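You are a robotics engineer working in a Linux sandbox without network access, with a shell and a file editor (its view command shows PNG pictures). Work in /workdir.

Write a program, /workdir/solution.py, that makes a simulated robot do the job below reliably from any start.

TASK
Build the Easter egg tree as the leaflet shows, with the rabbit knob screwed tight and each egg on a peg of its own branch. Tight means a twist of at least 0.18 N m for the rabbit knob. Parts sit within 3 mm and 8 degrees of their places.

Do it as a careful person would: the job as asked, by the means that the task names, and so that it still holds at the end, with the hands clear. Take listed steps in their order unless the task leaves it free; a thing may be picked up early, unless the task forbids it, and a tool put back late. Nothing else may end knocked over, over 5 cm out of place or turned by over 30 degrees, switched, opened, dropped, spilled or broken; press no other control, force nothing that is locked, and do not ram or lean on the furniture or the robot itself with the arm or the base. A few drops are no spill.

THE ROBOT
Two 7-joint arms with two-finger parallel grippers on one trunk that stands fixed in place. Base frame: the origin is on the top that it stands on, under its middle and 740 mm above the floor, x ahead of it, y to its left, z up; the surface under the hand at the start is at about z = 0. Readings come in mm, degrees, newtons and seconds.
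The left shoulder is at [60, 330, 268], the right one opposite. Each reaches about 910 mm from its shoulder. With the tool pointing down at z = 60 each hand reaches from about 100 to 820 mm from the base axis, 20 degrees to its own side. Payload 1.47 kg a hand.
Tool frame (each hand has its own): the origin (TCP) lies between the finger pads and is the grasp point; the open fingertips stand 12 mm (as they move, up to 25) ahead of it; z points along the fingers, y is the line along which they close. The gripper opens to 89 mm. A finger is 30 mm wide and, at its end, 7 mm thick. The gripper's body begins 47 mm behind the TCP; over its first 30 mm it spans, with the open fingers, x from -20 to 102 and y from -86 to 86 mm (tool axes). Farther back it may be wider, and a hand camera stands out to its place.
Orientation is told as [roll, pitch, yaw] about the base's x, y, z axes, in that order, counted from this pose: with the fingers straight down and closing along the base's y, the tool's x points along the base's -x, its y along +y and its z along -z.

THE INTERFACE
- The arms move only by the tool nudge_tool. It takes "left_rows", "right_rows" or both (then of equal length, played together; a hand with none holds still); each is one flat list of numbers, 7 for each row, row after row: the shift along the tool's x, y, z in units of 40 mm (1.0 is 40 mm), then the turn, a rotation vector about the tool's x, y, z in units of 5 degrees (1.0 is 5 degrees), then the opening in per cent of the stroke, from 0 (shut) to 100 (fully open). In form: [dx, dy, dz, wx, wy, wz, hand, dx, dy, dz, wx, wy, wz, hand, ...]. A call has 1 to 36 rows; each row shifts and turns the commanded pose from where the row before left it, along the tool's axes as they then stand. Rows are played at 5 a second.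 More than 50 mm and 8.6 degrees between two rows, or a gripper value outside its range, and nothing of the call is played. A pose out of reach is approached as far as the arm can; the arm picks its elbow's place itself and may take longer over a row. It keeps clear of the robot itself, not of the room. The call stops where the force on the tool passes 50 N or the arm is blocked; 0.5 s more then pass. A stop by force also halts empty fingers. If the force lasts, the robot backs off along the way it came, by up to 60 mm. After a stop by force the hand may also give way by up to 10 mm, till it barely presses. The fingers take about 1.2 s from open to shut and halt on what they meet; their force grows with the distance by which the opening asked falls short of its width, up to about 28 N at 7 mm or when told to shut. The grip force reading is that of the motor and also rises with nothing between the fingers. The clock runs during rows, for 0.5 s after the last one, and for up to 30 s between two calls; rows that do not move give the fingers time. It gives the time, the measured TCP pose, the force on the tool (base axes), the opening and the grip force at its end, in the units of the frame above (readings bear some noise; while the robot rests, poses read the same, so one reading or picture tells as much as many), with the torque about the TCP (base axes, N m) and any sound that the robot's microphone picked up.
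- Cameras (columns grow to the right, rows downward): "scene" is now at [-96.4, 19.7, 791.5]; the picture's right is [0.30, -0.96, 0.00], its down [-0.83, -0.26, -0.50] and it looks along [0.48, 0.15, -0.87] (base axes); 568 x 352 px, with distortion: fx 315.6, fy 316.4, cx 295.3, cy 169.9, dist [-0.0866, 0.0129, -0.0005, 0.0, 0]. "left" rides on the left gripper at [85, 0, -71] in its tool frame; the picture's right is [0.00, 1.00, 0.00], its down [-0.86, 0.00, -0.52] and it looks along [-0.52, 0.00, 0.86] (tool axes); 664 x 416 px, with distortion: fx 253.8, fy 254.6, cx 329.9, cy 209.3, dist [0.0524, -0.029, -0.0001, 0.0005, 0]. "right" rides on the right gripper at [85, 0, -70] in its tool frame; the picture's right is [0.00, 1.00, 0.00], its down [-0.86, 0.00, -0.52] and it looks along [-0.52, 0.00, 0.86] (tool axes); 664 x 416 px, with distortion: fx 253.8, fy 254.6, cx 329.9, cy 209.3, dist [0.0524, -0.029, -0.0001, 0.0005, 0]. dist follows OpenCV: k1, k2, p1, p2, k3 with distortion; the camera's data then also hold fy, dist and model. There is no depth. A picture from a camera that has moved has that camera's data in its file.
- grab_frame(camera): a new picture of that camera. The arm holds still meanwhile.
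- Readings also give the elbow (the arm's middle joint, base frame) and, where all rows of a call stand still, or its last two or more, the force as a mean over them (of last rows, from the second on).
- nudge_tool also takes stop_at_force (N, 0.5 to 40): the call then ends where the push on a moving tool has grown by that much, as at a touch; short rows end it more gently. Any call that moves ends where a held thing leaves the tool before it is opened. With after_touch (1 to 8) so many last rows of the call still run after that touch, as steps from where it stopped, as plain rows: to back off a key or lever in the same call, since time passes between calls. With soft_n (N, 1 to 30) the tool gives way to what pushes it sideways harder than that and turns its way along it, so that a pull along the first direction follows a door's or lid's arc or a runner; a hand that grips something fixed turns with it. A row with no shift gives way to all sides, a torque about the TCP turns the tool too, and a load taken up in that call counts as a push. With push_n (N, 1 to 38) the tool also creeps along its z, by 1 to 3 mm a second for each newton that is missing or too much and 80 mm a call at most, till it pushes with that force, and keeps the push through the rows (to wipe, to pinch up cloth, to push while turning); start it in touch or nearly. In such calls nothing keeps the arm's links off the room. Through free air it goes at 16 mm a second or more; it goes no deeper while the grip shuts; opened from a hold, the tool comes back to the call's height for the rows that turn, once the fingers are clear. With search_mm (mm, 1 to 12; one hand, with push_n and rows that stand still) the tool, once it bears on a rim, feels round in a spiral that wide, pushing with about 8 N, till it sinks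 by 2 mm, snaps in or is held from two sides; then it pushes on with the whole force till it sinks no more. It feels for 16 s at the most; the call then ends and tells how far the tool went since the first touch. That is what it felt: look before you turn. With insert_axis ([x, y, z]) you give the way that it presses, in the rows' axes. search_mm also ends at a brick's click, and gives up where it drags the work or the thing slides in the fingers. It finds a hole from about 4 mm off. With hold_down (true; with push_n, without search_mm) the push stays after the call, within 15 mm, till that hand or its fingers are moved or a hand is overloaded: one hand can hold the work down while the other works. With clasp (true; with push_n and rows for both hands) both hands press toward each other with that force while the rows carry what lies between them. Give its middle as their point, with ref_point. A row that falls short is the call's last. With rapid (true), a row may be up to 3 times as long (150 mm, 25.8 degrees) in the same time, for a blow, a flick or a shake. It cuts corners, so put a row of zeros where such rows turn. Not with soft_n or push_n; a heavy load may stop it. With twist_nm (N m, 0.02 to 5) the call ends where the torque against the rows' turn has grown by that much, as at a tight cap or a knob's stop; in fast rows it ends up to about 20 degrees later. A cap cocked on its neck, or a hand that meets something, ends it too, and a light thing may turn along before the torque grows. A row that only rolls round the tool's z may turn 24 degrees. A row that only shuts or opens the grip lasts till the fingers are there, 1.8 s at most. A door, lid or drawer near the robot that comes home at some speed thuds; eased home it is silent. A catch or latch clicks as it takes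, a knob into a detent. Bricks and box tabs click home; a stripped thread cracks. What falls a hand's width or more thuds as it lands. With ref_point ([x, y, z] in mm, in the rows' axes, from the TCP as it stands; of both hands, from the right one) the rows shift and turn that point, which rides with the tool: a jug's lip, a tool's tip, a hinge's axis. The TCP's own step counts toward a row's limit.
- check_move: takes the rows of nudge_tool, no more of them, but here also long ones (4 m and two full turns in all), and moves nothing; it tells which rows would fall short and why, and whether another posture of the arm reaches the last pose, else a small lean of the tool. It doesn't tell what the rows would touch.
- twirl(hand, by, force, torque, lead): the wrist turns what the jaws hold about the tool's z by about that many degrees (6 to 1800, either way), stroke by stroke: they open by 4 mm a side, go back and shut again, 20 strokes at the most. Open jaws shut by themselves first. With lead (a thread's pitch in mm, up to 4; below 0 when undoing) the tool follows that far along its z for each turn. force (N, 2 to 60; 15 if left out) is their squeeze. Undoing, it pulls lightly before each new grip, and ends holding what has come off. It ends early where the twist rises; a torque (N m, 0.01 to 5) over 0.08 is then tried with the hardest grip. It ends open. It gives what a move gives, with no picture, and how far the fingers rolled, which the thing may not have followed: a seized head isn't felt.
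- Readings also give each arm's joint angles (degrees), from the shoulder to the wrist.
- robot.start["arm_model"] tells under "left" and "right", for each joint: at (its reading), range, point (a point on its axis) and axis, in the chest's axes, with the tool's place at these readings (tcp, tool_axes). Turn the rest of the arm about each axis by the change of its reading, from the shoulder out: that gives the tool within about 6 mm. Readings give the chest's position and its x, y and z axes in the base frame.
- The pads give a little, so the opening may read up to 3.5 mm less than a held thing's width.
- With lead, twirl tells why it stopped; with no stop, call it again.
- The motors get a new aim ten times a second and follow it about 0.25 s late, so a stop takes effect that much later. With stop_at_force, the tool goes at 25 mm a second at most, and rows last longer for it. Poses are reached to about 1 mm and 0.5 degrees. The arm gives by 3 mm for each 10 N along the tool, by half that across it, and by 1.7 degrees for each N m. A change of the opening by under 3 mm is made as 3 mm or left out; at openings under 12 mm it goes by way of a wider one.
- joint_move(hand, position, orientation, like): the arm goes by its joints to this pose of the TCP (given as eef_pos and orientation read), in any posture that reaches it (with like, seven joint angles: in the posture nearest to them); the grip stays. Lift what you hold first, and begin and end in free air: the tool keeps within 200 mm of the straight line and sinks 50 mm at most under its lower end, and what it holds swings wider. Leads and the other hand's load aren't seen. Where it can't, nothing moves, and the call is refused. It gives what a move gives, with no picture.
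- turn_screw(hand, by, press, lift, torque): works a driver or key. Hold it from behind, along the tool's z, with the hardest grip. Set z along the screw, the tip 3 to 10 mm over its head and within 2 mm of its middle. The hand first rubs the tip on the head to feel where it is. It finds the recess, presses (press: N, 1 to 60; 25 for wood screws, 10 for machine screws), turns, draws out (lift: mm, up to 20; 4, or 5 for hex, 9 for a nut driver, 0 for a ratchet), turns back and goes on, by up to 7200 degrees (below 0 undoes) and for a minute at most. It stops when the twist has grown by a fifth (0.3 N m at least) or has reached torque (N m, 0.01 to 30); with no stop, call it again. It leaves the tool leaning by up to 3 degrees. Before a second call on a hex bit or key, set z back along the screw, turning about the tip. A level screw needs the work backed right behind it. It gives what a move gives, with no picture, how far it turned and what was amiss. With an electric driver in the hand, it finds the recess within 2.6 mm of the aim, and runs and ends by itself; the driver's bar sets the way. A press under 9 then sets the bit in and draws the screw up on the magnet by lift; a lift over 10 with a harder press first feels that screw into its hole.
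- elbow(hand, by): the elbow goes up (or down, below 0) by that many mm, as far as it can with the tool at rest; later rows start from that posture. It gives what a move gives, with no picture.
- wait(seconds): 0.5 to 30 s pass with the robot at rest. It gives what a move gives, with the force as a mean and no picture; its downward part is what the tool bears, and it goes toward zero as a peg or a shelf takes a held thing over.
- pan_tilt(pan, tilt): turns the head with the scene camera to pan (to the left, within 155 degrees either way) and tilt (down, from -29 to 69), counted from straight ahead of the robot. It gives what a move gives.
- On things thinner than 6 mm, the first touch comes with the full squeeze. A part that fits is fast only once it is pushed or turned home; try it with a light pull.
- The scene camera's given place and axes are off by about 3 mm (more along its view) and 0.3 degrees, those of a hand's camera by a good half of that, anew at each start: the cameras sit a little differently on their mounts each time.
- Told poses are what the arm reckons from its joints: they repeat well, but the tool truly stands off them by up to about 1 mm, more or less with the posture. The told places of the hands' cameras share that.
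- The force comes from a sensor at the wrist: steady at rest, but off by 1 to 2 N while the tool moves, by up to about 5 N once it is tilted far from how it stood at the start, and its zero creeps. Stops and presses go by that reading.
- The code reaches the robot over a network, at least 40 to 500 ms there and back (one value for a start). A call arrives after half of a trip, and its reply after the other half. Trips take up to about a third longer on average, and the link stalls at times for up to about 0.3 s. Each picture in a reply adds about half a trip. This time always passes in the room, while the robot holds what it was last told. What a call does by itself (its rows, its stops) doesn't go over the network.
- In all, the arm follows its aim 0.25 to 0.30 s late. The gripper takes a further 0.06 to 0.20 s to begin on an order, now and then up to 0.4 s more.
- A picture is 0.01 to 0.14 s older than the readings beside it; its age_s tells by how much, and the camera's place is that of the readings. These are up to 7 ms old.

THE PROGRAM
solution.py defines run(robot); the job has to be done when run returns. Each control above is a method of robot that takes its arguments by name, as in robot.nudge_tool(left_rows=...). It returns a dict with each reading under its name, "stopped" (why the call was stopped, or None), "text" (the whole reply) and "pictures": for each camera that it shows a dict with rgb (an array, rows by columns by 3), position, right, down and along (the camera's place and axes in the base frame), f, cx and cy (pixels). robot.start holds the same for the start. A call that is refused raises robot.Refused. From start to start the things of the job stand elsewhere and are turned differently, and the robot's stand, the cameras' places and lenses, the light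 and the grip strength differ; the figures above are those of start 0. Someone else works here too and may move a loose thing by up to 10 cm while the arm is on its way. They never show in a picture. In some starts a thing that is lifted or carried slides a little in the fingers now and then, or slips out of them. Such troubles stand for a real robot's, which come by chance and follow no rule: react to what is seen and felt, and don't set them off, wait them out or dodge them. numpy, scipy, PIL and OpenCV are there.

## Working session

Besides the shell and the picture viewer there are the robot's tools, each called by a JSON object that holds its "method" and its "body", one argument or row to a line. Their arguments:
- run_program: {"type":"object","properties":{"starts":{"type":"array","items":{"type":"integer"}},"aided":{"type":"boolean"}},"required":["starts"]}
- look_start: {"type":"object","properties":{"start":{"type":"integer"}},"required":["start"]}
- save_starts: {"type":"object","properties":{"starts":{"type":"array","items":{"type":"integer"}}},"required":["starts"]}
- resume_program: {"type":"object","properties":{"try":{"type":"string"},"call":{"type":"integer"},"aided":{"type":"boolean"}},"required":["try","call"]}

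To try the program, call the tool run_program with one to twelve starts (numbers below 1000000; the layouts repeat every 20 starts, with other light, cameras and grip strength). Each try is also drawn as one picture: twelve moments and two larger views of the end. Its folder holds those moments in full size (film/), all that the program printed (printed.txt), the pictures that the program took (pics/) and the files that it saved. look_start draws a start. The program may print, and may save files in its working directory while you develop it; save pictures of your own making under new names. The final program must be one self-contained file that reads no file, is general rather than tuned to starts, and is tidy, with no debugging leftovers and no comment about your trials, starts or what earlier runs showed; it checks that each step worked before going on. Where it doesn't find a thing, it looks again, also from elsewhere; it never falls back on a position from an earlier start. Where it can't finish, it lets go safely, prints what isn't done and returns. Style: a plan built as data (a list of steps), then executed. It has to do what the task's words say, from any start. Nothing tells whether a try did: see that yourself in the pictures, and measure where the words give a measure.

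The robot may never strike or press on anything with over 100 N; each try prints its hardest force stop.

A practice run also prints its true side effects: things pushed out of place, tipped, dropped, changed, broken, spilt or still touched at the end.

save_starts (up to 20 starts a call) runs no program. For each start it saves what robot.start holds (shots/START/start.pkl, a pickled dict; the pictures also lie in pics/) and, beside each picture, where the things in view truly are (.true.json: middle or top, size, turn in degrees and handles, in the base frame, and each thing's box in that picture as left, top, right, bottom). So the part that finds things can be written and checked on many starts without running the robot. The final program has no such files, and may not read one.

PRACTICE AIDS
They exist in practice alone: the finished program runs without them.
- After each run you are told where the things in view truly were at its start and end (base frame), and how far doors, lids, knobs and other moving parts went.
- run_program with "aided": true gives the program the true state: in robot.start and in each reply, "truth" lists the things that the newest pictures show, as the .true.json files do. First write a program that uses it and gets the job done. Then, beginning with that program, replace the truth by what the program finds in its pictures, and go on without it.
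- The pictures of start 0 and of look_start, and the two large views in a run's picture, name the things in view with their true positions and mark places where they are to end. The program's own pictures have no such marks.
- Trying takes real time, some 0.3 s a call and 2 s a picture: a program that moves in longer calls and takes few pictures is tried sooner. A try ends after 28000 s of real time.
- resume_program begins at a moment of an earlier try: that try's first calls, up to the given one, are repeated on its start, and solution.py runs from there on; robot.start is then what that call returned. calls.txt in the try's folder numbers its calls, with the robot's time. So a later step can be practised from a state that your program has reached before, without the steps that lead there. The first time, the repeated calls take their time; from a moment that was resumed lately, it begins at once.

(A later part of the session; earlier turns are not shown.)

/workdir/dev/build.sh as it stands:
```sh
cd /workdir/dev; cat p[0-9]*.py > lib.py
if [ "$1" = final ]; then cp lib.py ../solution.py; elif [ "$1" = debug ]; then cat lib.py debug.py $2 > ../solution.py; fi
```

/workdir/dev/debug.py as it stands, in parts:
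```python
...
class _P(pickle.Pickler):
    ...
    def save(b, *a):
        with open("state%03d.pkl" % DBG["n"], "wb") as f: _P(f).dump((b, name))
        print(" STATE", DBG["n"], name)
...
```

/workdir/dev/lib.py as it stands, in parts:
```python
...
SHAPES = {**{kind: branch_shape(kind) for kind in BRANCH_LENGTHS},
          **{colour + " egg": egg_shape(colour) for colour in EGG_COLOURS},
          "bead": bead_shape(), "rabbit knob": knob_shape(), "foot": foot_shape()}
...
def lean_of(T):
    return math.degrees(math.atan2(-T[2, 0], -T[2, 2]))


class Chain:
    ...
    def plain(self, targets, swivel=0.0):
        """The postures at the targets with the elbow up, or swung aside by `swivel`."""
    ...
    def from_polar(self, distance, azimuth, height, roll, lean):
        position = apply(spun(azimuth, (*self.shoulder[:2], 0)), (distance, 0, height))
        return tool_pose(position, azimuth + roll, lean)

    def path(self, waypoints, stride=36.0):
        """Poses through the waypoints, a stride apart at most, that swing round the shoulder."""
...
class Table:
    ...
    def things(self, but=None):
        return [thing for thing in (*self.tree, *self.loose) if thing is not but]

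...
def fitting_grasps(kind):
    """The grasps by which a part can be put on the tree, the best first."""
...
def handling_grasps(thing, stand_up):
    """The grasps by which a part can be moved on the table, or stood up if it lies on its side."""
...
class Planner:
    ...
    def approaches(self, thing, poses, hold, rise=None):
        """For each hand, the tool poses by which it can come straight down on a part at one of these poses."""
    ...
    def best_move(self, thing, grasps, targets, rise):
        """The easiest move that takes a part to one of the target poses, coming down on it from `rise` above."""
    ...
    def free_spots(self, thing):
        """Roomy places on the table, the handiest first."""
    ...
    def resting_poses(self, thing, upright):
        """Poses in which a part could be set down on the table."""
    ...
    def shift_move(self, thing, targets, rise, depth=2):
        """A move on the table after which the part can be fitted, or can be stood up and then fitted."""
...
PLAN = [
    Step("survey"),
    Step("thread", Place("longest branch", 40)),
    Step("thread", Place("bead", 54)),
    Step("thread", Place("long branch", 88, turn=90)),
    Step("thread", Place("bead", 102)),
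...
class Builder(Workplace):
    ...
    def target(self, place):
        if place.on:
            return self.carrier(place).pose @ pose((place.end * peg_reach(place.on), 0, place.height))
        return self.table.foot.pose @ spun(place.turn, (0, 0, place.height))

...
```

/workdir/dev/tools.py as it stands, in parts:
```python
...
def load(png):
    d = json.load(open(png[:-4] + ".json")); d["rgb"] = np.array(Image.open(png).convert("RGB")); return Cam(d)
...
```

```bash
cd /workdir/runs; grep -n -B14 -A12 "#139 t=392" 014_start0/log.txt | cut -c1-260; echo; grep -n -B22 -A25 "#182 t=502" 015_start3/log.txt | cut -c1-260; cat 014_start0/calls.txt | sed -n 139,143p | cut -c1-400; ls 014_start0 | head -30
```

```text
42-      lag [-0.44  1.38  0.48] [0.28 0.28 0.3 ]
43-  #133 t=318 nudge r n=2  p=[204.4, 89.8, 30.1] o=[-0.2, 0.0, -135.1] F=[-0.6, -0.2, 0.8] M=[0.04, -0.06, 0.02] w=31.6 q=[69, 16, 2, 134, -1, 30, 27] 
44-      lag [-0.44  1.38  0.58] [0.28 0.28 0.3 ]
45-  #134 t=320 nudge r n=6  p=[204.0, 89.0, 122.1] o=[-0.2, 0.0, -135.1] F=[-0.3, -0.3, 0.2] M=[0.04, -0.04, 0.0] w=31.6 q=[68, 4, 3, 132, 0, 45, 26] 
46-      lag [-0.84  0.58  0.58] [0.28 0.28 0.3 ]
47-  #135 t=322 nudge r n=12  p=[413.4, 143.4, 260.3] o=[-0.2, -0.1, 173.8] F=[-0.7, 0.0, 0.2] M=[0.0, -0.1, 0.01] w=31.6 q=[59, 23, -8, 81, 3, 76, 57] 
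48-      lag [-0.87  1.1  -0.22] [0.21 0.08 0.29]
49-  #136 picture right
50-   load True [  1.19   0.01  30.83 179.81  -0.05  -0.1 ] support 0.77 n=26 moved [ 0.92 -0.   -0.73  0.01  0.05  0.  ]
51-   refine foot [414.08 141.68   0.     0.     0.    83.72] was [414.27 142.3    0.     0.     0.    83.51] support 0.95 n=73 raw [413.98 141.74  -0.49   0.03  -0.02  83.72]
52-  #137 t=324 nudge r n=5  p=[412.2, 143.1, 244.8] o=[-0.2, -0.1, 173.8] F=[-0.6, 0.0, 0.6] M=[-0.01, -0.08, 0.01] w=31.6 q=[59, 23, -7, 84, 3, 73, 58] 
53-      lag [-0.66  1.39 -0.03] [ 0.03  0.15 -0.  ]
54-  #138 t=328 nudge r n=17 {'stop_at_force': 3} p=[412.3, 141.8, 233.5] o=[-0.2, -0.1, 173.9] F=[-0.6, 0.0, 0.9] M=[-0.01, -0.07, 0.04] w=31.6 q=[59, 23, -7, 86, 3, 71, 57] stopped in row 14 (right hand): the force on the tool changed by as much as was asked
55-      lag [-1.02  1.06 -0.15] [0.23 0.23 0.1 ]
56:  #139 t=392 twirl r n=0 {'by': 1800, 'force': 20, 'torque': 0.26, 'lead': 1.0} p=[414.0, 140.6, 231.1] o=[0.6, 0.4, 73.7] F=[-0.6, 0.0, 0.6] M=[0.01, -0.1, 0.02] w=47.3 q=[57, 24, -5, 85, 2, 72, 158] fingers rolled: 1000.0 | strokes: 7
57-  #140 t=456 twirl r n=0 {'by': 1800, 'force': 20, 'torque': 0.26, 'lead': 1.0} p=[413.4, 140.7, 228.7] o=[0.0, -0.3, 73.5] F=[-0.3, 0.0, 0.6] M=[0.0, -0.04, 0.01] w=47.3 q=[55, 23, -2, 86, 1, 70, 159] fingers rolled: 900.0 | strokes: 6
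58-  #141 t=492 twirl r n=0 {'by': 1800, 'force': 20, 'torque': 0.26, 'lead': 1.0} p=[414.0, 140.6, 228.2] o=[-0.4, -0.3, 167.2] F=[-0.4, 0.2, 0.7] M=[-0.01, -0.04, 0.01] w=46.8 q=[44, 23, 12, 87, -4, 70, 68] fingers rolled: 261.0 | strokes: 4 | stopped: the t
59-  #142 t=493 nudge r n=2  p=[414.0, 140.6, 228.2] o=[-0.4, -0.3, 167.2] F=[-0.3, 0.1, 0.7] M=[0.0, -0.03, 0.01] w=46.8 q=[44, 23, 12, 87, -4, 70, 68] 
60-      lag [0. 0. 0.] [0. 0. 0.]
61-  #143 t=495 nudge r n=4  p=[413.4, 140.6, 270.9] o=[-0.5, -0.3, 167.2] F=[-0.1, 0.0, 0.8] M=[0.02, -0.02, 0.02] w=46.8 q=[44, 23, 12, 81, -4, 77, 68] 
62-      lag [-0.6  0.  -0.3] [ 0.1  -0.02 -0.  ]
63-Done: rabbit knob
64-  STATE 143 built 8
65-PICK pink egg [ 502.56 -200.76   22.  ] left c=2.5 off=-3 lean=-12 roll=-25>-85 J3=0 place [427.03 259.3   89.7 ]
66-  #144 t=520 nudge r n=6  p=[384.0, 101.6, 360.1] o=[0.0, -0.2, 167.2] F=[-0.1, 0.1, 0.7] M=[0.01, 0.0, 0.02] w=46.8 q=[43, 14, 12, 78, -3, 88, 68] 
67-      lag [-0.27 -0.22  0.1 ] [0.04 0.2  0.  ]
68-  #145 t=522 joint r n=0  p=[137.3, -619.7, 389.7] o=[-0.1, 0.0, 105.0] F=[0.0, 0.0, 0.7] M=[0.01, 0.01, 0.02] w=46.8 q=[-72, -33, -2, 120, -1, 93, 1] 

366-  #172 t=427 nudge r n=6  p=[506.1, -235.2, 121.5] o=[0.1, 0.2, 135.0] F=[0.2, -0.5, -1.1] M=[0.1, 0.04, -0.01] w=31.6 q=[3, 6, 9, 129, -2, 45, 58] 
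367-      lag [ 0.24  0.56 -0.02] [ 0.14 -0.14 -0.  ]
368-  #173 t=432 nudge r n=17  p=[286.3, 106.6, 262.2] o=[-0.2, -0.4, -176.7] F=[0.2, -0.7, -0.9] M=[0.13, 0.05, 0.0] w=31.6 q=[30, 4, 34, 108, -2, 69, 61] 
369-      lag [-0.31 -0.41  1.68] [ 0.18  0.41 -0.05]
370-  #174 picture right
371- R #174 foot s=0.99 n=67 k=2 moved [-2.8 -0.1] 0.2 err [-0.2  0.9] -0.5
372- L #174 load s=0.60 n=63 k=245 moved [ 0.6 -0.1  0.4 -0.  -0.3 -0. ] err [ 0.5  0.9 -0.2] tilt 1 vs 1.1
373-  #175 t=436 nudge r n=2  p=[283.1, 106.5, 258.6] o=[-0.1, 0.4, -176.3] F=[-0.1, -0.4, -0.7] M=[0.09, -0.01, 0.0] w=31.6 q=[30, 3, 34, 109, -2, 68, 61] 
374-      lag [-0.76 -0.37  1.68] [0.19 0.15 0.4 ]
375-  #176 t=437 nudge r n=5 {'stop_at_force': 4} p=[284.1, 107.4, 245.3] o=[-0.2, 0.4, -176.8] F=[0.3, -0.5, -0.7] M=[0.1, 0.04, 0.01] w=31.6 q=[30, 4, 34, 110, -3, 66, 62] 
376-      lag [-0.51  0.15  1.38] [0.48 0.31 0.3 ]
377-  #177 t=440 nudge r n=16 {'stop_at_force': 3.0} p=[284.1, 106.6, 237.2] o=[-0.1, 0.9, -176.8] F=[-0.7, -0.7, -0.6] M=[0.04, 0.01, 0.01] w=31.6 q=[30, 4, 34, 112, -3, 65, 62] stopped in row 9 (right hand): TOUCH
378-      lag [-0.27 -0.12  0.01] [ 0.1  -0.07  0.21]
379-  #178 t=442 nudge r n=3  p=[283.0, 106.5, 241.8] o=[-0.2, 0.4, -176.8] F=[0.1, -0.1, -0.7] M=[0.05, 0.02, 0.0] w=31.6 q=[30, 4, 34, 111, -3, 66, 62] 
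380-      lag [-0.1  0.1  0.6] [ 0.29  0.16 -0.1 ]
381-  #179 t=444 nudge r n=14 {'stop_at_force': 3.0} p=[283.5, 106.3, 236.6] o=[-0.1, 0.4, -176.8] F=[0.1, -1.2, -0.7] M=[0.04, -0.01, 0.0] w=31.6 q=[30, 4, 34, 112, -3, 65, 62] stopped in row 7 (right hand): TOUCH
382-      lag [ 0.35 -0.05  0.04] [ 0.09  0.22 -0.15]
383-  #180 t=445 nudge r n=3  p=[283.3, 105.3, 240.5] o=[-0.2, 0.4, -176.8] F=[0.3, 0.2, -0.7] M=[0.0, 0.05, 0.01] w=31.6 q=[30, 4, 34, 111, -2, 65, 62] 
384-      lag [-0.2  0.1 -0.1] [ 0.29  0.16 -0.1 ]
385-  #181 t=448 nudge r n=14 {'stop_at_force': 3.0} p=[283.7, 105.4, 233.4] o=[-0.1, 0.9, -176.4] F=[0.6, -0.1, 0.1] M=[0.11, 0.03, -0.02] w=31.6 q=[30, 4, 34, 112, -3, 64, 62] stopped in row 10 (right hand): TOUCH
386-      lag [ 0.03  0.28 -0.01] [ 0.11 -0.24  0.22]
387- D #181 True [ 0.2 -0.3  9.3][-1.  -0.1  0.1] [-0.4 -0.6  8.7][-0.1 -1.1  0. ] [-0.2 -1.5  5.5][ 0.3 -0.3  0.8]
388:  #182 t=502 twirl r n=0 {'by': 720, 'force': 20, 'torque': 0.26, 'lead': 1.0} p=[284.5, 105.3, 230.4] o=[1.0, 0.6, -176.5] F=[0.2, -0.4, -0.4] M=[0.09, 0.05, 0.0] w=47.3 q=[34, 5, 31, 111, -4, 65, 62] fingers rolled: 720.0 | strokes: 6
389-* #182 fingers rolled: 720.0 | strokes: 6
390-  #183 t=503 nudge r n=2  p=[284.5, 105.3, 230.4] o=[1.0, 0.6, -176.5] F=[0.2, -0.4, -0.4] M=[0.09, 0.04, 0.0] w=47.3 q=[34, 5, 31, 111, -4, 65, 62] 
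391-      lag [0. 0. 0.] [0. 0. 0.]
392-  #184 t=505 nudge r n=4  p=[284.7, 105.0, 278.7] o=[0.7, 0.4, -176.5] F=[0.0, -0.6, -0.5] M=[0.11, 0.02, 0.0] w=47.3 q=[33, 3, 30, 105, -2, 72, 61] 
393-      lag [ 0.2 -0.3  0.3] [0.29 0.22 0.  ]
394-  #185 picture right
395- C #185 rabbit knob s=0.90 n=59 k=1 colour 0.99 contrast 0.92 share 1.00 dz 3.2
396-Done: screw on rabbit knob
397- STATE 185 tighten
398- PICK #185 t=505 rabbit knob [284. 107. 212.] left c=0.2 off=0 lean=-0 roll=48>48 J3=0 to [284. 107. 228.]
399-  #186 t=508 nudge r n=6  p=[285.3, 104.6, 360.3] o=[-0.1, -0.4, -176.5] F=[-0.1, -0.4, -0.3] M=[0.08, 0.0, 0.0] w=47.3 q=[33, 3, 30, 92, -1, 85, 60] 
400-      lag [ 0.6 -0.4  0.3] [0.08 0.41 0.  ]
401-  #187 t=511 joint r n=0  p=[137.1, -619.7, 390.1] o=[-0.1, 0.0, 104.9] F=[0.2, -0.3, -0.7] M=[0.08, 0.05, 0.0] w=47.3 q=[-72, -33, -2, 120, -1, 93, 1] 
402-  #188 t=514 joint l n=0  p=[283.9, 106.5, 360.0] o=[0.0, 0.2, -176.4] F=[0.4, 0.0, 0.0] M=[0.01, 0.05, 0.0] w=42.9 q=[43, -31, 1, 124, 1, 87, 48] 
403-  #189 t=517 nudge l n=5  p=[283.9, 107.0, 319.6] o=[0.1, -0.1, -176.4] F=[-0.1, 0.0, 0.3] M=[0.0, 0.0, -0.01] w=88.7 q=[43, -32, 2, 131, 1, 81, 48] 
404-      lag [0.08 0.09 0.08] [-0.11  0.09  0.08]
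405-  #190 picture left
406- R #190 foot s=0.94 n=52 k=2 moved [ 3.5 -0.3] -0.6 err [3.4 1.6] -1.1
407- C #190 rabbit knob s=0.89 n=47 k=2 colour 0.90 contrast 0.84 share 1.00 dz 4.8
408-  #191 t=520 nudge l n=4  p=[287.2, 107.1, 304.5] o=[0.0, -0.4, -176.4] F=[0.3, 0.0, 0.1] M=[0.0, 0.04, 0.0] w=47.6 q=[42, -31, 2, 133, 1, 78, 47] 
409-      lag [-0.15  0.53  0.22] [-0.02  0.4   0.08]
410-  #192 t=524 nudge l n=16 {'stop_at_force': 5} p=[287.5, 106.6, 232.4] o=[0.0, 0.0, -176.4] F=[0.3, 0.1, 0.0] M=[-0.02, 0.03, 0.01] w=47.6 q=[42, -30, 2, 144, 1, 66, 47] 
411-      lag [-0.    0.57  0.12] [-0.03  0.4   0.16]
412-  #193 t=592 twirl l n=0 {'by': 1800, 'force': 20, 'torque': 0.26, 'lead': 1.0} p=[285.8, 109.1, 229.7] o=[-0.1, -0.2, -87.6] F=[0.3, 0.1, 0.2] M=[-0.02, 0.04, 0.0] w=47.3 q=[124, -69, -55, 140, -50, 94, -175] fingers rolled: 1170.0 | strokes: 7
413-* #193 fingers rolled: 1170.0 | strokes: 7
139 392.1 s twirl
140 455.6 s twirl
141 492.4 s twirl
142 493.4 s nudge_tool
143 494.8 s nudge_tool
calls.txt
d122_load.jpg
d136_foot.jpg
d136_load.jpg
d154_foot.jpg
d154_load.jpg
d154_longest.jpg
d168_foot.jpg
d168_load.jpg
d168_longest.jpg
d183_foot.jpg
d183_load.jpg
d183_long.jpg
d198_foot.jpg
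d198_load.jpg
d198_long.jpg
d212_foot.jpg
d212_load.jpg
d212_short.jpg
d226_foot.jpg
d226_load.jpg
d226_short.jpg
d240_foot.jpg
d240_load.jpg
d240_shortest.jpg
d255_foot.jpg
d255_load.jpg
d255_shortest.jpg
film
film.png
```

```bash
cd /workdir; ls shots | head -30; python3 - <<'E'
import json,glob
for s in range(20):
    names={}
    for f in glob.glob(f'shots/{s}/pics/*.true.json'):
        d=json.load(open(f))
        d=d if isinstance(d,list) else d.get('things',d)
        for t in d:
            names[(t['name'],tuple(t.get('centre',t.get('top',[]))))]=t
    o=[k for k in names if not any(w in k[0] for w in ('branch','bead','foot','knob'))and not k[0].startswith(('pink','blue','yellow','purple'))]
    print(s,o)
E
grep -h -i "foot" runs/014_start0/*.txt | grep -v "refine\|PICK" | head; ls runs/014_start0 | grep -v "jpg\|pkl"
```

```text
0
1
10
11
12
13
14
15
16
17
18
19
2
3
4
5
6
7
8
9
0 []
1 []
2 []
3 []
4 []
5 []
6 []
7 []
8 []
9 []
10 []
11 []
12 []
13 []
14 []
15 []
16 []
17 []
18 []
19 []
calls.txt
film
film.png
log.txt
pics
printed.txt
solution.py
```

View /workdir/runs/015_start2/film.png

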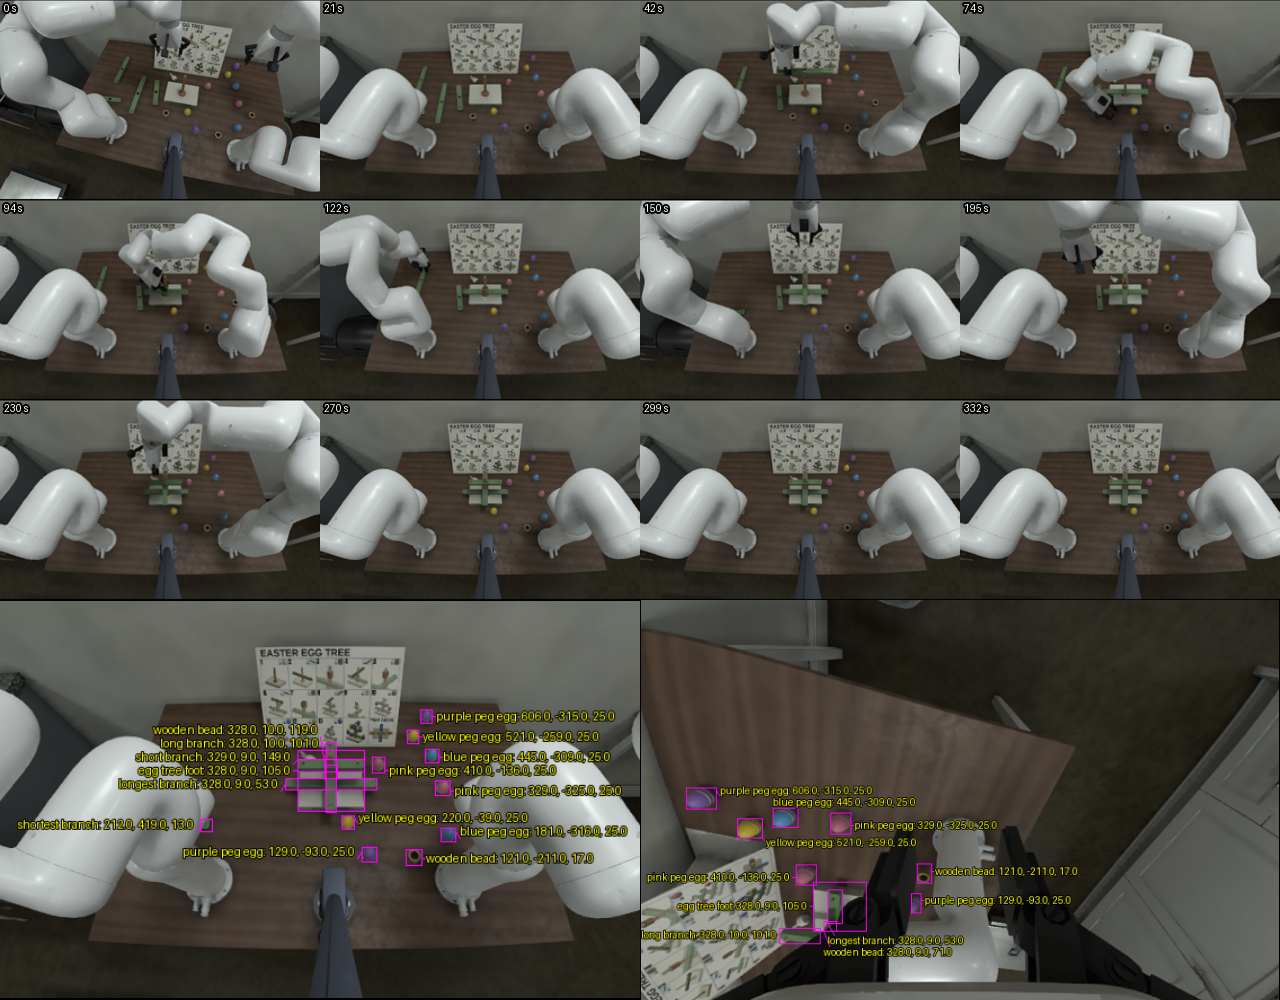

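```bash
cd /workdir/dev; cat t_plan.py; cat tools.py | head -60; ls ../shots/0 ../shots/0/pics; python3 - <<'E'
import pickle
from PIL import Image
W=Image.new('RGB',(4*426,5*264))
for s in range(20):
    st=pickle.load(open(f'../shots/{s}/start.pkl','rb'))
    print(s,st['left_eef_pos'],st['right_eef_pos'])
    im=Image.fromarray(st['pictures']['scene']['rgb']).point(lambda v:int(255*(v/255)**0.6)).resize((426,264))
    W.paste(im,(426*(s%4),264*(s//4)))
W.save('../pics/z.png')
E
```

```text
from t_det2 import *
class Fake:
    class Refused(Exception): pass
    def __init__(s,st): s.start=st
KNOB={}
def world(i):
    st=pickle.load(open(f'../shots/{i}/start.pkl','rb'));V=views_of(st)
    tb=Table(find_leaflet(V.values()))
    for v in V.values(): tb.observe(v)
    knob=[t for t in tb.loose if t.kind=='rabbit knob' and not t.upright]
    tb.loose=[];tb.foot=None
    for t in truth_of(i):
        k=kind_of(t['name']);T=spun(t['yaw'],(*t['centre'][:2],0))
        if k=='foot': tb.foot=Thing(k,T)
        elif k=='rabbit knob':
            if not knob: knob=[Thing(k,lying(SHAPES[k],(*t['centre'][:2],0),t['yaw']))]
        else: tb.loose.append(Thing(k,T))
    if not knob: knob=[Thing('rabbit knob',lying(SHAPES['rabbit knob'],{15:(490,171,0),9:(215,-395,0)}.get(i,(300,0,0)),0))]
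    tb.loose+=knob
    r=Fake(st);return tb,[Hand(r,'left'),Hand(r,'right')]
SEQ=[(s.place.kind,s.place.height,s.place.turn) for s in PLAN[1:9]]
def desc(m): return f"{m.hand.side[0]} c={m.cost:.1f} off={m.grasp[0,3]:.0f} lean={lean_of(m.grasp):.0f} roll={m.hand.chain.polar(m.pick)[3]:.0f}>{m.hand.chain.polar(m.place)[3]:.0f} J3={m.posture[2]:.0f}"
def run(i,verbose=True):
    tb,hands=world(i);P=Planner(tb,hands);out=[]
    steps=[(k,tb.foot.pose@spun(y,(0,0,z)),STUD_TOP+22-z) for k,z,y in SEQ]
    for c,(k,z,y) in zip(EGG_COLOURS,SEQ[::2]):
        steps+=[(c+' egg',tb.foot.pose@spun(y,(0,0,z))@pose((s*peg_reach(k),0,14)),33) for s in (1,-1)]
    for k,T,rise in steps:
        t=time.time()
        for rep in range(4):
            c=[x for x in tb.loose if x.kind==k]
            if not c: out.append(f'{k}: none');break
            ms=[m for m in (P.best_move(x,fitting_grasps(k),[T],rise) for x in c if x.upright) if m]
            if ms:
                m=min(ms,key=lambda m:m.cost);tb.loose.remove(m.thing);m.thing.pose=T;tb.built[len(tb.built)]=m.thing;out.append(f'{k}: {desc(m)} {time.time()-t:.1f}s');break
            m=next(filter(None,(P.shift_move(x,[T],rise) for x in c)),None)
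            if not m: out.append(f'{k}: FAIL {[x.middle.round() for x in c]} {time.time()-t:.1f}s');break
            out.append(f'  SHIFT {k} {m.thing.middle.round()} -> {m.place[:2,3].round()} {desc(m)} {time.time()-t:.1f}s');m.thing.pose=m.place@inverse(m.grasp)
    print('start',i);print('\n'.join(o for o in out if verbose or 'SHIFT' in o or 'FAIL' in o or 'none' in o or float(o.split('c=')[1].split()[0])>9),flush=True)
if __name__=='__main__':
    for i in map(int,sys.argv[1:] or range(20)): run(i,len(sys.argv)>1)
import json, pickle, glob, sys
from PIL import Image
from base import *
def load(png):
    d = json.load(open(png[:-4] + ".json")); d["rgb"] = np.array(Image.open(png).convert("RGB")); return Cam(d)
def sheet(files, out, cols=2, rot=180, scale=1):
    ims=[(Image.open(f).convert('RGB') if isinstance(f,str) else Image.fromarray(f)) for f in files]
    ims=[im.rotate(rot) for im in ims]
    ims=[im.resize((int(im.width*scale),int(im.height*scale)),Image.LANCZOS) for im in ims]
    w=max(i.width for i in ims);h=max(i.height for i in ims)
    W=Image.new('RGB',(w*cols,h*((len(ims)+cols-1)//cols)))
    for j,im in enumerate(ims): W.paste(im,((j%cols)*w,(j//cols)*h))
    W.save(out)
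def tri(obs):
    A=np.zeros((3,3));b=np.zeros(3)
    for c,uv in obs:
        d=c.rays(np.array([uv],float))[0];M=np.eye(3)-np.outer(d,d);A+=M;b+=M@c.pos
    P=np.linalg.solve(A,b)
    return P,[np.round(c.project(P)-uv,1) for c,uv in obs]
def rect(c,o,u,v,W,H,res):
    xs,ys=np.meshgrid(np.arange(0,W,res),np.arange(0,H,res))
    P=np.asarray(o)+xs[...,None]*np.asarray(u)+ys[...,None]*np.asarray(v)
    uv=c.project(P).astype(np.float32)
    return cv2.remap(c.rgb,uv[...,0],uv[...,1],cv2.INTER_CUBIC)
def grid(im,x0,y0,res,step=10,flipy=True):
    im=np.ascontiguousarray(im.copy());H,W=im.shape[:2]
    for x in np.arange(math.ceil(x0/step)*step,x0+W*res,step):
        px=int(round((x-x0)/res));cv2.line(im,(px,0),(px,8),(255,0,0),1);cv2.putText(im,'%g'%x,(px-8,20),0,.35,(255,0,0),1)
        for y in np.arange(math.floor(y0/step)*step,y0-H*res,-step):
            py=int(round((y0-y)/res));cv2.circle(im,(px,py),1,(255,0,0),-1)
    for y in np.arange(math.floor(y0/step)*step,y0-H*res,-step):
        py=int(round((y0-y)/res));cv2.line(im,(0,py),(8,py),(255,0,0),1);cv2.putText(im,'%g'%y,(10,py+4),0,.35,(255,0,0),1)
    return im
def plane(c,o,u,v,x0,x1,y0,y1,res,step=10):
    o,u,v=map(lambda a:np.asarray(a,float),(o,u,v))
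    return grid(rect(c,o+u*x0+v*y1,u,-v,x1-x0,y1-y0,res),x0,y1,res,step)
../shots/0:
pics
start.pkl

../shots/0/pics:
000_left.json
000_left.png
000_left.true.json
000_right.json
000_right.png
000_right.true.json
000_scene.json
000_scene.png
000_scene.true.json
0 [352.8, 170.1, 356.6] [422.1, -188.5, 310.5]
1 [462.7, -15.1, 252.2] [407.4, -493.6, 286.0]
2 [378.7, 100.0, 292.3] [368.4, -280.3, 323.6]
3 [422.9, 188.0, 271.8] [361.5, -150.6, 310.9]
4 [441.0, 140.2, 260.3] [398.5, -235.3, 291.8]
5 [450.7, 103.7, 255.2] [380.5, -263.0, 331.0]
6 [378.4, 101.2, 344.4] [374.6, -272.5, 309.6]
7 [427.9, 176.3, 274.8] [445.6, -126.2, 266.7]
8 [350.4, 174.3, 353.3] [451.0, -103.3, 283.5]
9 [455.1, -84.1, 284.0] [433.6, -329.9, 283.6]
10 [460.7, 41.9, 229.2] [383.3, -259.1, 313.6]
11 [418.6, 195.8, 318.2] [436.0, -156.1, 268.9]
12 [462.4, -25.7, 313.2] [457.4, -477.4, 353.9]
13 [506.4, 32.7, 258.1] [465.8, -467.0, 340.7]
14 [445.3, 126.3, 262.1] [440.1, -250.4, 260.6]
15 [425.9, 181.3, 273.5] [415.9, -203.4, 310.7]
16 [496.9, -25.4, 298.1] [186.7, -709.5, 287.7]
17 [381.7, 88.9, 330.9] [517.4, -315.5, 266.7]
18 [388.7, -49.6, 331.6] [384.2, -512.8, 282.7]
19 [427.5, 177.8, 259.8] [469.5, -277.9, 259.4]
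```

View /workdir/pics/z.png

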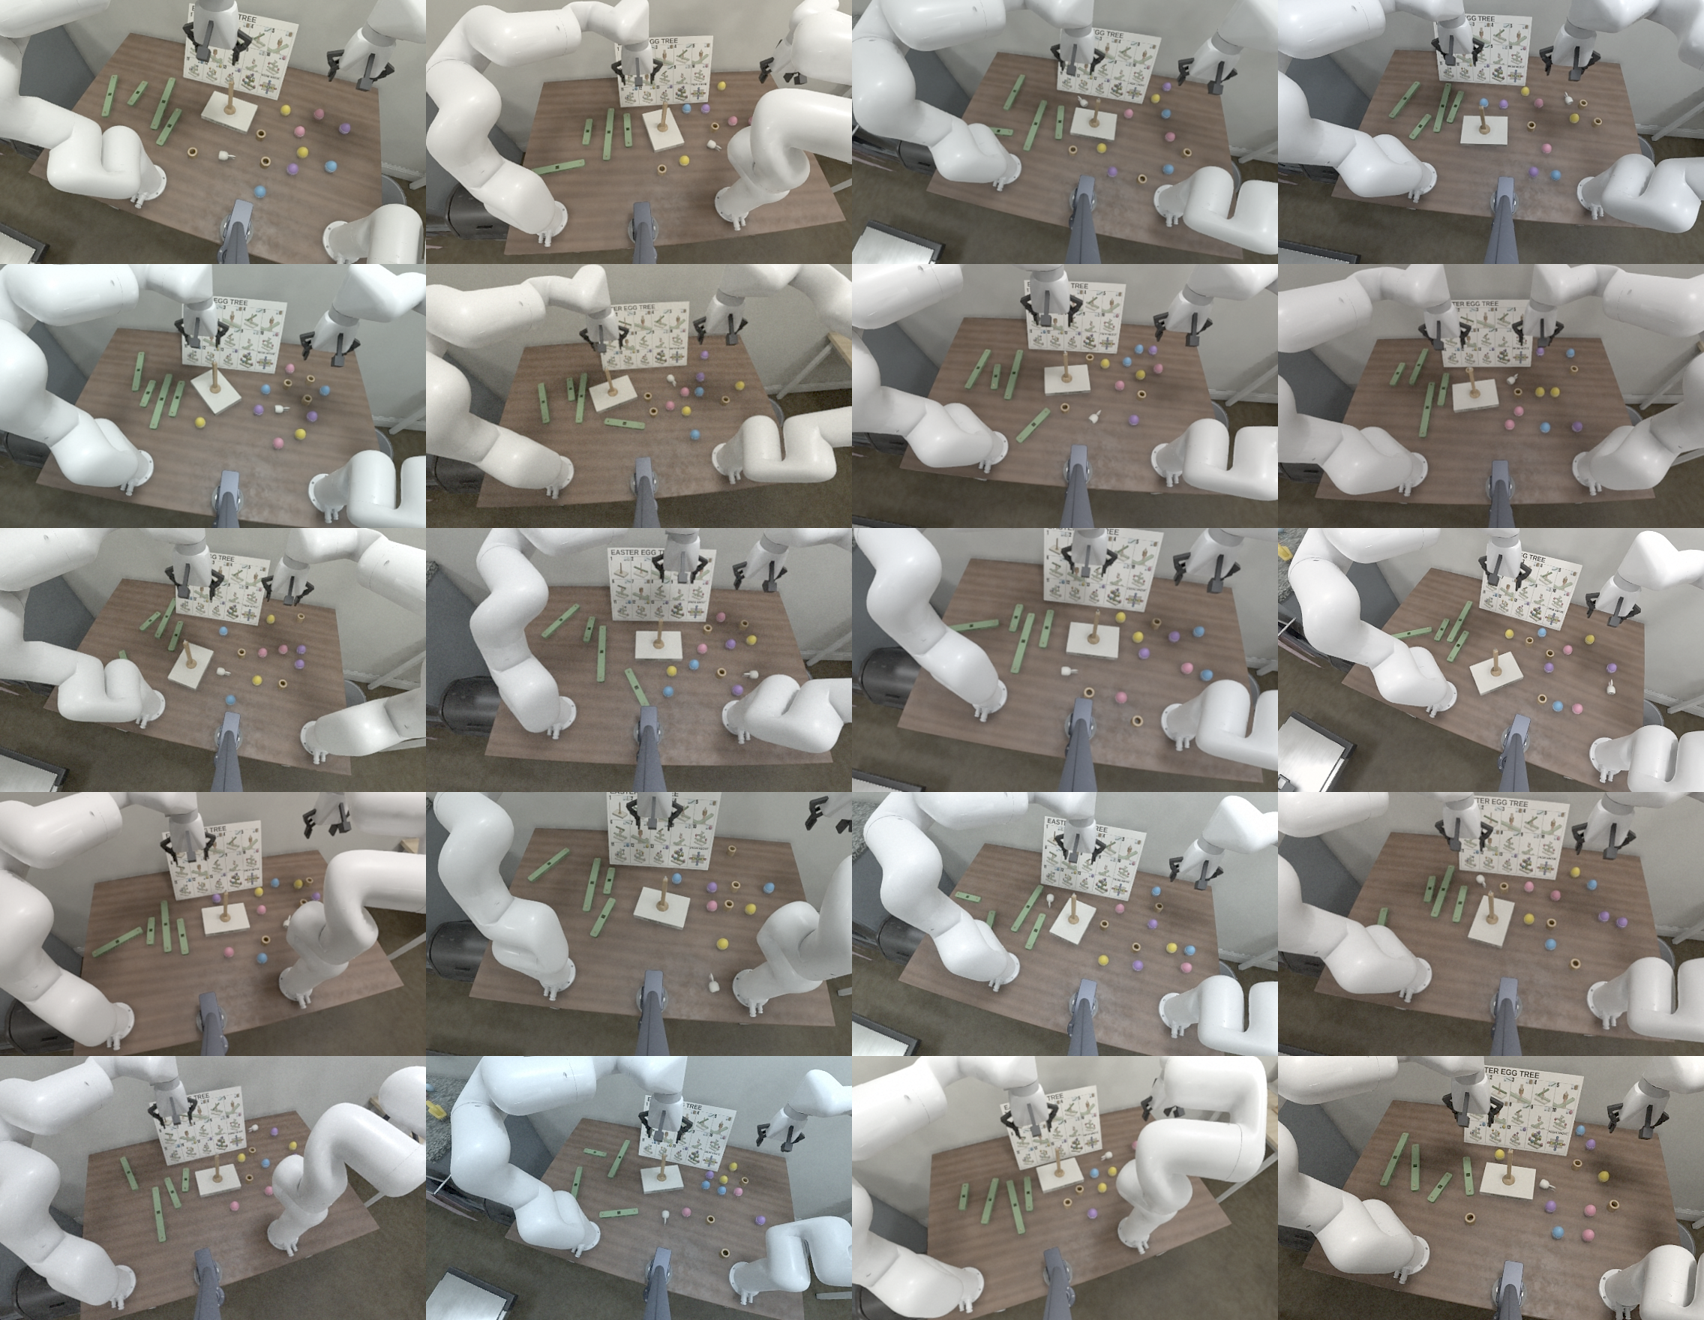

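```bash
cd /workdir/dev; nproc; grep -n "Setback\|PICK\|STATE" ../runs/015_start2/log.txt | tail -22 | cut -c1-160; cat > t_st.py <<'E'
import pickle, sys, time
from lib import *
import lib
class Fake:
    class Refused(Exception): pass
def state(folder,n):
    class U(pickle.Unpickler):
        def persistent_load(s,k): return Fake()
        def find_class(s,m,name): return getattr(lib,name) if name in ("Builder","Hand","Chain","Table","Planner","Thing","Shape","Piece","View","Move","Step","Place","Grasp","Obstacles") else super().find_class(m,name)
    b,name=U(open(f"/workdir/runs/{folder}/state{n:03d}.pkl","rb")).load()
    for t in [*b.table.things(), *(h.load for h in b.hands if h.load)]: t.shape = SHAPES[t.kind]
    return b
np.set_printoptions(suppress=True,precision=1,linewidth=200)
E
sh build.sh; cat > /tmp/a.py <<'E'
import sys; sys.path.insert(0,'/workdir/dev')
from t_st import *
import glob
n=sorted(int(f[-7:-4]) for f in glob.glob('/workdir/runs/015_start2/state*.pkl'))[-1]
b=state('015_start2',n)
for t in b.table.loose: print(t.kind,t.middle,t.upright)
h=b.hands[0]
for d,a,z in ((300,75,390),(430,60,390),(400,60,420),(460,60,400)):
    print(d,a,z,h.chain.plain([h.chain.from_polar(d,a,z,0,0)]))
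bead=[t for t in b.table.loose if t.kind=='bead'][0]
P=b.planner
for g in fitting_grasps('bead')+handling_grasps(bead,True):
    A=P.approaches(bead,[bead.pose],g.pose)
    print(lean_of(g.pose),{h.side:[(round(a.cost,1),round(a.roll)) for a in v[:8]] for h,v in A.items()})
E
python3 /tmp/a.py
```

```text
2
211: STATE 97 recover
215: STATE 99 thread
216:Setback in step 'thread bead': no hand can take the bead to its place
217: STATE 99 recover
221: STATE 101 thread
222: PICK #101 t=270 bead [-64. 631.  16.] left c=6.9 off=-18 lean=-55 roll=-105>-97 J3=0 to [ 272. -205.   30.]
228:Setback in step 'thread bead': the bead is not where it was seen
229: STATE 104 recover
239: STATE 109 thread
240:Setback in step 'thread bead': no hand can take the bead to its place
241: STATE 109 recover
245: STATE 111 thread
246:Setback in step 'thread bead': no hand can take the bead to its place
247: STATE 111 recover
251: STATE 113 thread
252:Setback in step 'thread bead': no hand can take the bead to its place
253: STATE 113 recover
257: STATE 115 thread
258:Setback in step 'thread bead': no hand can take the bead to its place
259: STATE 115 recover
263: STATE 117 thread
264:Setback in step 'thread bead': no hand can take the bead to its place
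shortest branch [209.1 419.8   7. ] True
pink egg [ 328.9 -322.2   22. ] True
blue egg [ 178.1 -309.7   19. ] False
rabbit knob [446.4  84.   14. ] True
pink egg [ 409.5 -135.3   22. ] True
blue egg [ 445.8 -308.2   22. ] True
yellow egg [219.4 -38.5  22. ] True
yellow egg [ 521.2 -257.6   22. ] True
purple egg [129.9 -94.1  22. ] True
purple egg [ 605.6 -314.3   22. ] True
bead [ 122.8 -212.2   17. ] True
300 75 390 (array([[-75. , -32.8,   0. , 120. ,  -0. ,  92.7,   0. ]]), array([ True]))
430 60 390 (array([[-60. ,  -8.2,   0. ,  99.3,  -0. ,  88.9,   0. ]]), array([ True]))
400 60 420 (array([[-60. , -12.5,   0. ,  98.5,  -0. ,  94. ,   0. ]]), array([ True]))
460 60 400 (array([[-60. ,  -1.8,   0. ,  90.8,  -0. ,  91.1,   0. ]]), array([ True]))
-0.0 {'left': [], 'right': []}
40.99999999999999 {'left': [(np.float64(1.6), 67), (np.float64(1.6), 82), (np.float64(1.6), 52), (np.float64(1.6), 143), (np.float64(1.6), 97), (np.float64(1.6), 127), (np.float64(1.6), 112), (np.float64(8.2), -171)], 'right': [(np.float64(2.5), -2), (np.float64(2.5), -16), (np.float64(2.8), -30), (np.float64(3.1), -44), (np.float64(3.5), -58), (np.float64(4.1), -73), (np.float64(4.5), 83), (np.float64(4.7), -87)]}
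-0.0 {'left': [], 'right': []}
-15.000000000000002 {'left': [(np.float64(1.8), -67), (np.float64(2.6), -82), (np.float64(3.3), -52), (np.float64(3.4), -7), (np.float64(3.7), -97), (np.float64(4.0), -37), (np.float64(4.0), 8), (np.float64(4.9), 24)], 'right': [(np.float64(5.0), 149), (np.float64(5.1), -138), (np.float64(5.1), -153), (np.float64(5.2), 135), (np.float64(5.4), -124), (np.float64(5.4), 120), (np.float64(5.7), -109), (np.float64(5.8), 105)]}
15.000000000000002 {'left': [(np.float64(1.3), 128), (np.float64(1.8), 113), (np.float64(2.0), 143), (np.float64(2.5), 98), (np.float64(2.8), 158), (np.float64(3.6), 83), (np.float64(4.9), 68), (np.float64(5.1), -156)], 'right': [(np.float64(4.4), -2), (np.float64(4.4), 13), (np.float64(4.5), -16), (np.float64(4.6), 27), (np.float64(4.6), -31), (np.float64(4.8), 42), (np.float64(4.8), -45), (np.float64(5.1), 56)]}
-29.999999999999996 {'left': [(np.float64(2.0), -37), (np.float64(2.1), -52), (np.float64(2.1), -68), (np.float64(2.1), -83), (np.float64(2.1), -98), (np.float64(2.1), -113), (np.float64(4.7), -127), (np.float64(4.9), -22)], 'right': [(np.float64(4.9), 136), (np.float64(5.0), -140), (np.float64(5.1), -125), (np.float64(5.2), 121), (np.float64(5.4), 150), (np.float64(5.6), -154), (np.float64(5.6), -111), (np.float64(5.7), 107)]}
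29.999999999999996 {'left': [(np.float64(1.9), 67), (np.float64(1.9), 82), (np.float64(1.9), 97), (np.float64(2.0), 112), (np.float64(2.0), 128), (np.float64(2.0), 143), (np.float64(4.4), 53), (np.float64(5.9), -171)], 'right': [(np.float64(3.9), -2), (np.float64(4.0), -16), (np.float64(4.2), -30), (np.float64(4.5), -44), (np.float64(4.5), 40), (np.float64(4.8), 55), (np.float64(4.9), -59), (np.float64(5.2), 69)]}
-45.00000000000001 {'left': [(np.float64(3.6), -68), (np.float64(3.6), -83), (np.float64(3.6), -53), (np.float64(3.6), -98), (np.float64(3.6), -113), (np.float64(3.6), -37), (np.float64(3.7), -128), (np.float64(8.7), 9)], 'right': [(np.float64(6.5), 94), (np.float64(6.5), -97), (np.float64(6.7), 108), (np.float64(6.9), 123), (np.float64(7.2), 137), (np.float64(7.5), 151), (np.float64(7.8), 165), (np.float64(8.0), -82)]}
```

```bash
cd /workdir/dev; cat >> /tmp/a.py <<'E'
T=b.target(PLAN[6].place)
def spy(name):
    f=getattr(Planner,name)
    def g(*a,**k):
        r=f(*a,**k); print('   ',name,r is not None); return r
    setattr(Planner,name,g)
spy('route');spy('rehearse')
t=time.time();m=P.best_move(bead,fitting_grasps('bead'),[T],81);print(m is not None,time.time()-t)
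A=P.approaches(bead,[T],fitting_grasps('bead')[1].pose,81);print({h.side:[(round(a.cost,1),round(a.roll)) for a in v[:8]] for h,v in A.items()})
print(len(P.resting_poses(bead,True)),P.free_spots(bead))
t=time.time();m=P.shift_move(bead,[T],81);print(m is not None,time.time()-t)
E
python3 /tmp/a.py | tail -n +24 | uniq -c | head -80
```

```text
      3     route False
      1     rehearse False
      3     route False
      1     rehearse False
      3     route False
      1     rehearse False
      3     route False
      1     rehearse False
      3     route False
      1     rehearse False
      3     route False
      1     rehearse False
      3     route False
      1     rehearse False
      3     route False
      1     rehearse False
      3     route False
      1     rehearse False
      3     route False
      1     rehearse False
      1 False 1.4725151062011719
      1 {'left': [(np.float64(0.9), -39), (np.float64(0.9), -24), (np.float64(1.0), -54), (np.float64(1.1), 124), (np.float64(1.3), -10), (np.float64(1.3), -68), (np.float64(1.4), 109), (np.float64(1.5), 139)], 'right': [(np.float64(0.9), 38), (np.float64(0.9), 23), (np.float64(1.0), 52), (np.float64(1.1), -125), (np.float64(1.2), -141), (np.float64(1.3), 8), (np.float64(1.3), 67), (np.float64(1.4), -110)]}
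      1 8 [array([ 255., -210.,    0.]), array([155., 115.,   0.]), array([230., 215.,   0.]), array([ 330., -210.,    0.]), array([330., 265.,   0.]), array([130.,  15.,   0.]), array([ 205., -160.,    0.]), array([155., 190.,   0.])]
      3     route False
      1     rehearse False
      3     route False
      1     rehearse False
      3     route False
      1     rehearse False
      3     route False
      1     rehearse False
      3     route False
      1     rehearse False
      3     route False
      1     rehearse False
      3     route False
      1     rehearse False
      3     route False
      1     rehearse False
      3     route False
      1     rehearse False
      3     route False
      1     rehearse False
      3     route False
      1     rehearse False
      3     route False
      1     rehearse False
      3     route False
      1     rehearse False
      3     route False
      1     rehearse False
      3     route False
      1     rehearse False
      3     route False
      1     rehearse False
      3     route False
      1     rehearse False
      3     route False
      1     rehearse False
      3     route False
      1     rehearse False
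      3     route False
      1     rehearse False
      3     route False
      1     rehearse False
      3     route False
      1     rehearse False
      3     route False
      1     rehearse False
      3     route False
      1     rehearse False
      3     route False
      1     rehearse False
      3     route False
      1     rehearse False
      3     route False
      1     rehearse False
      3     route False
      1     rehearse False
      3     route False
```

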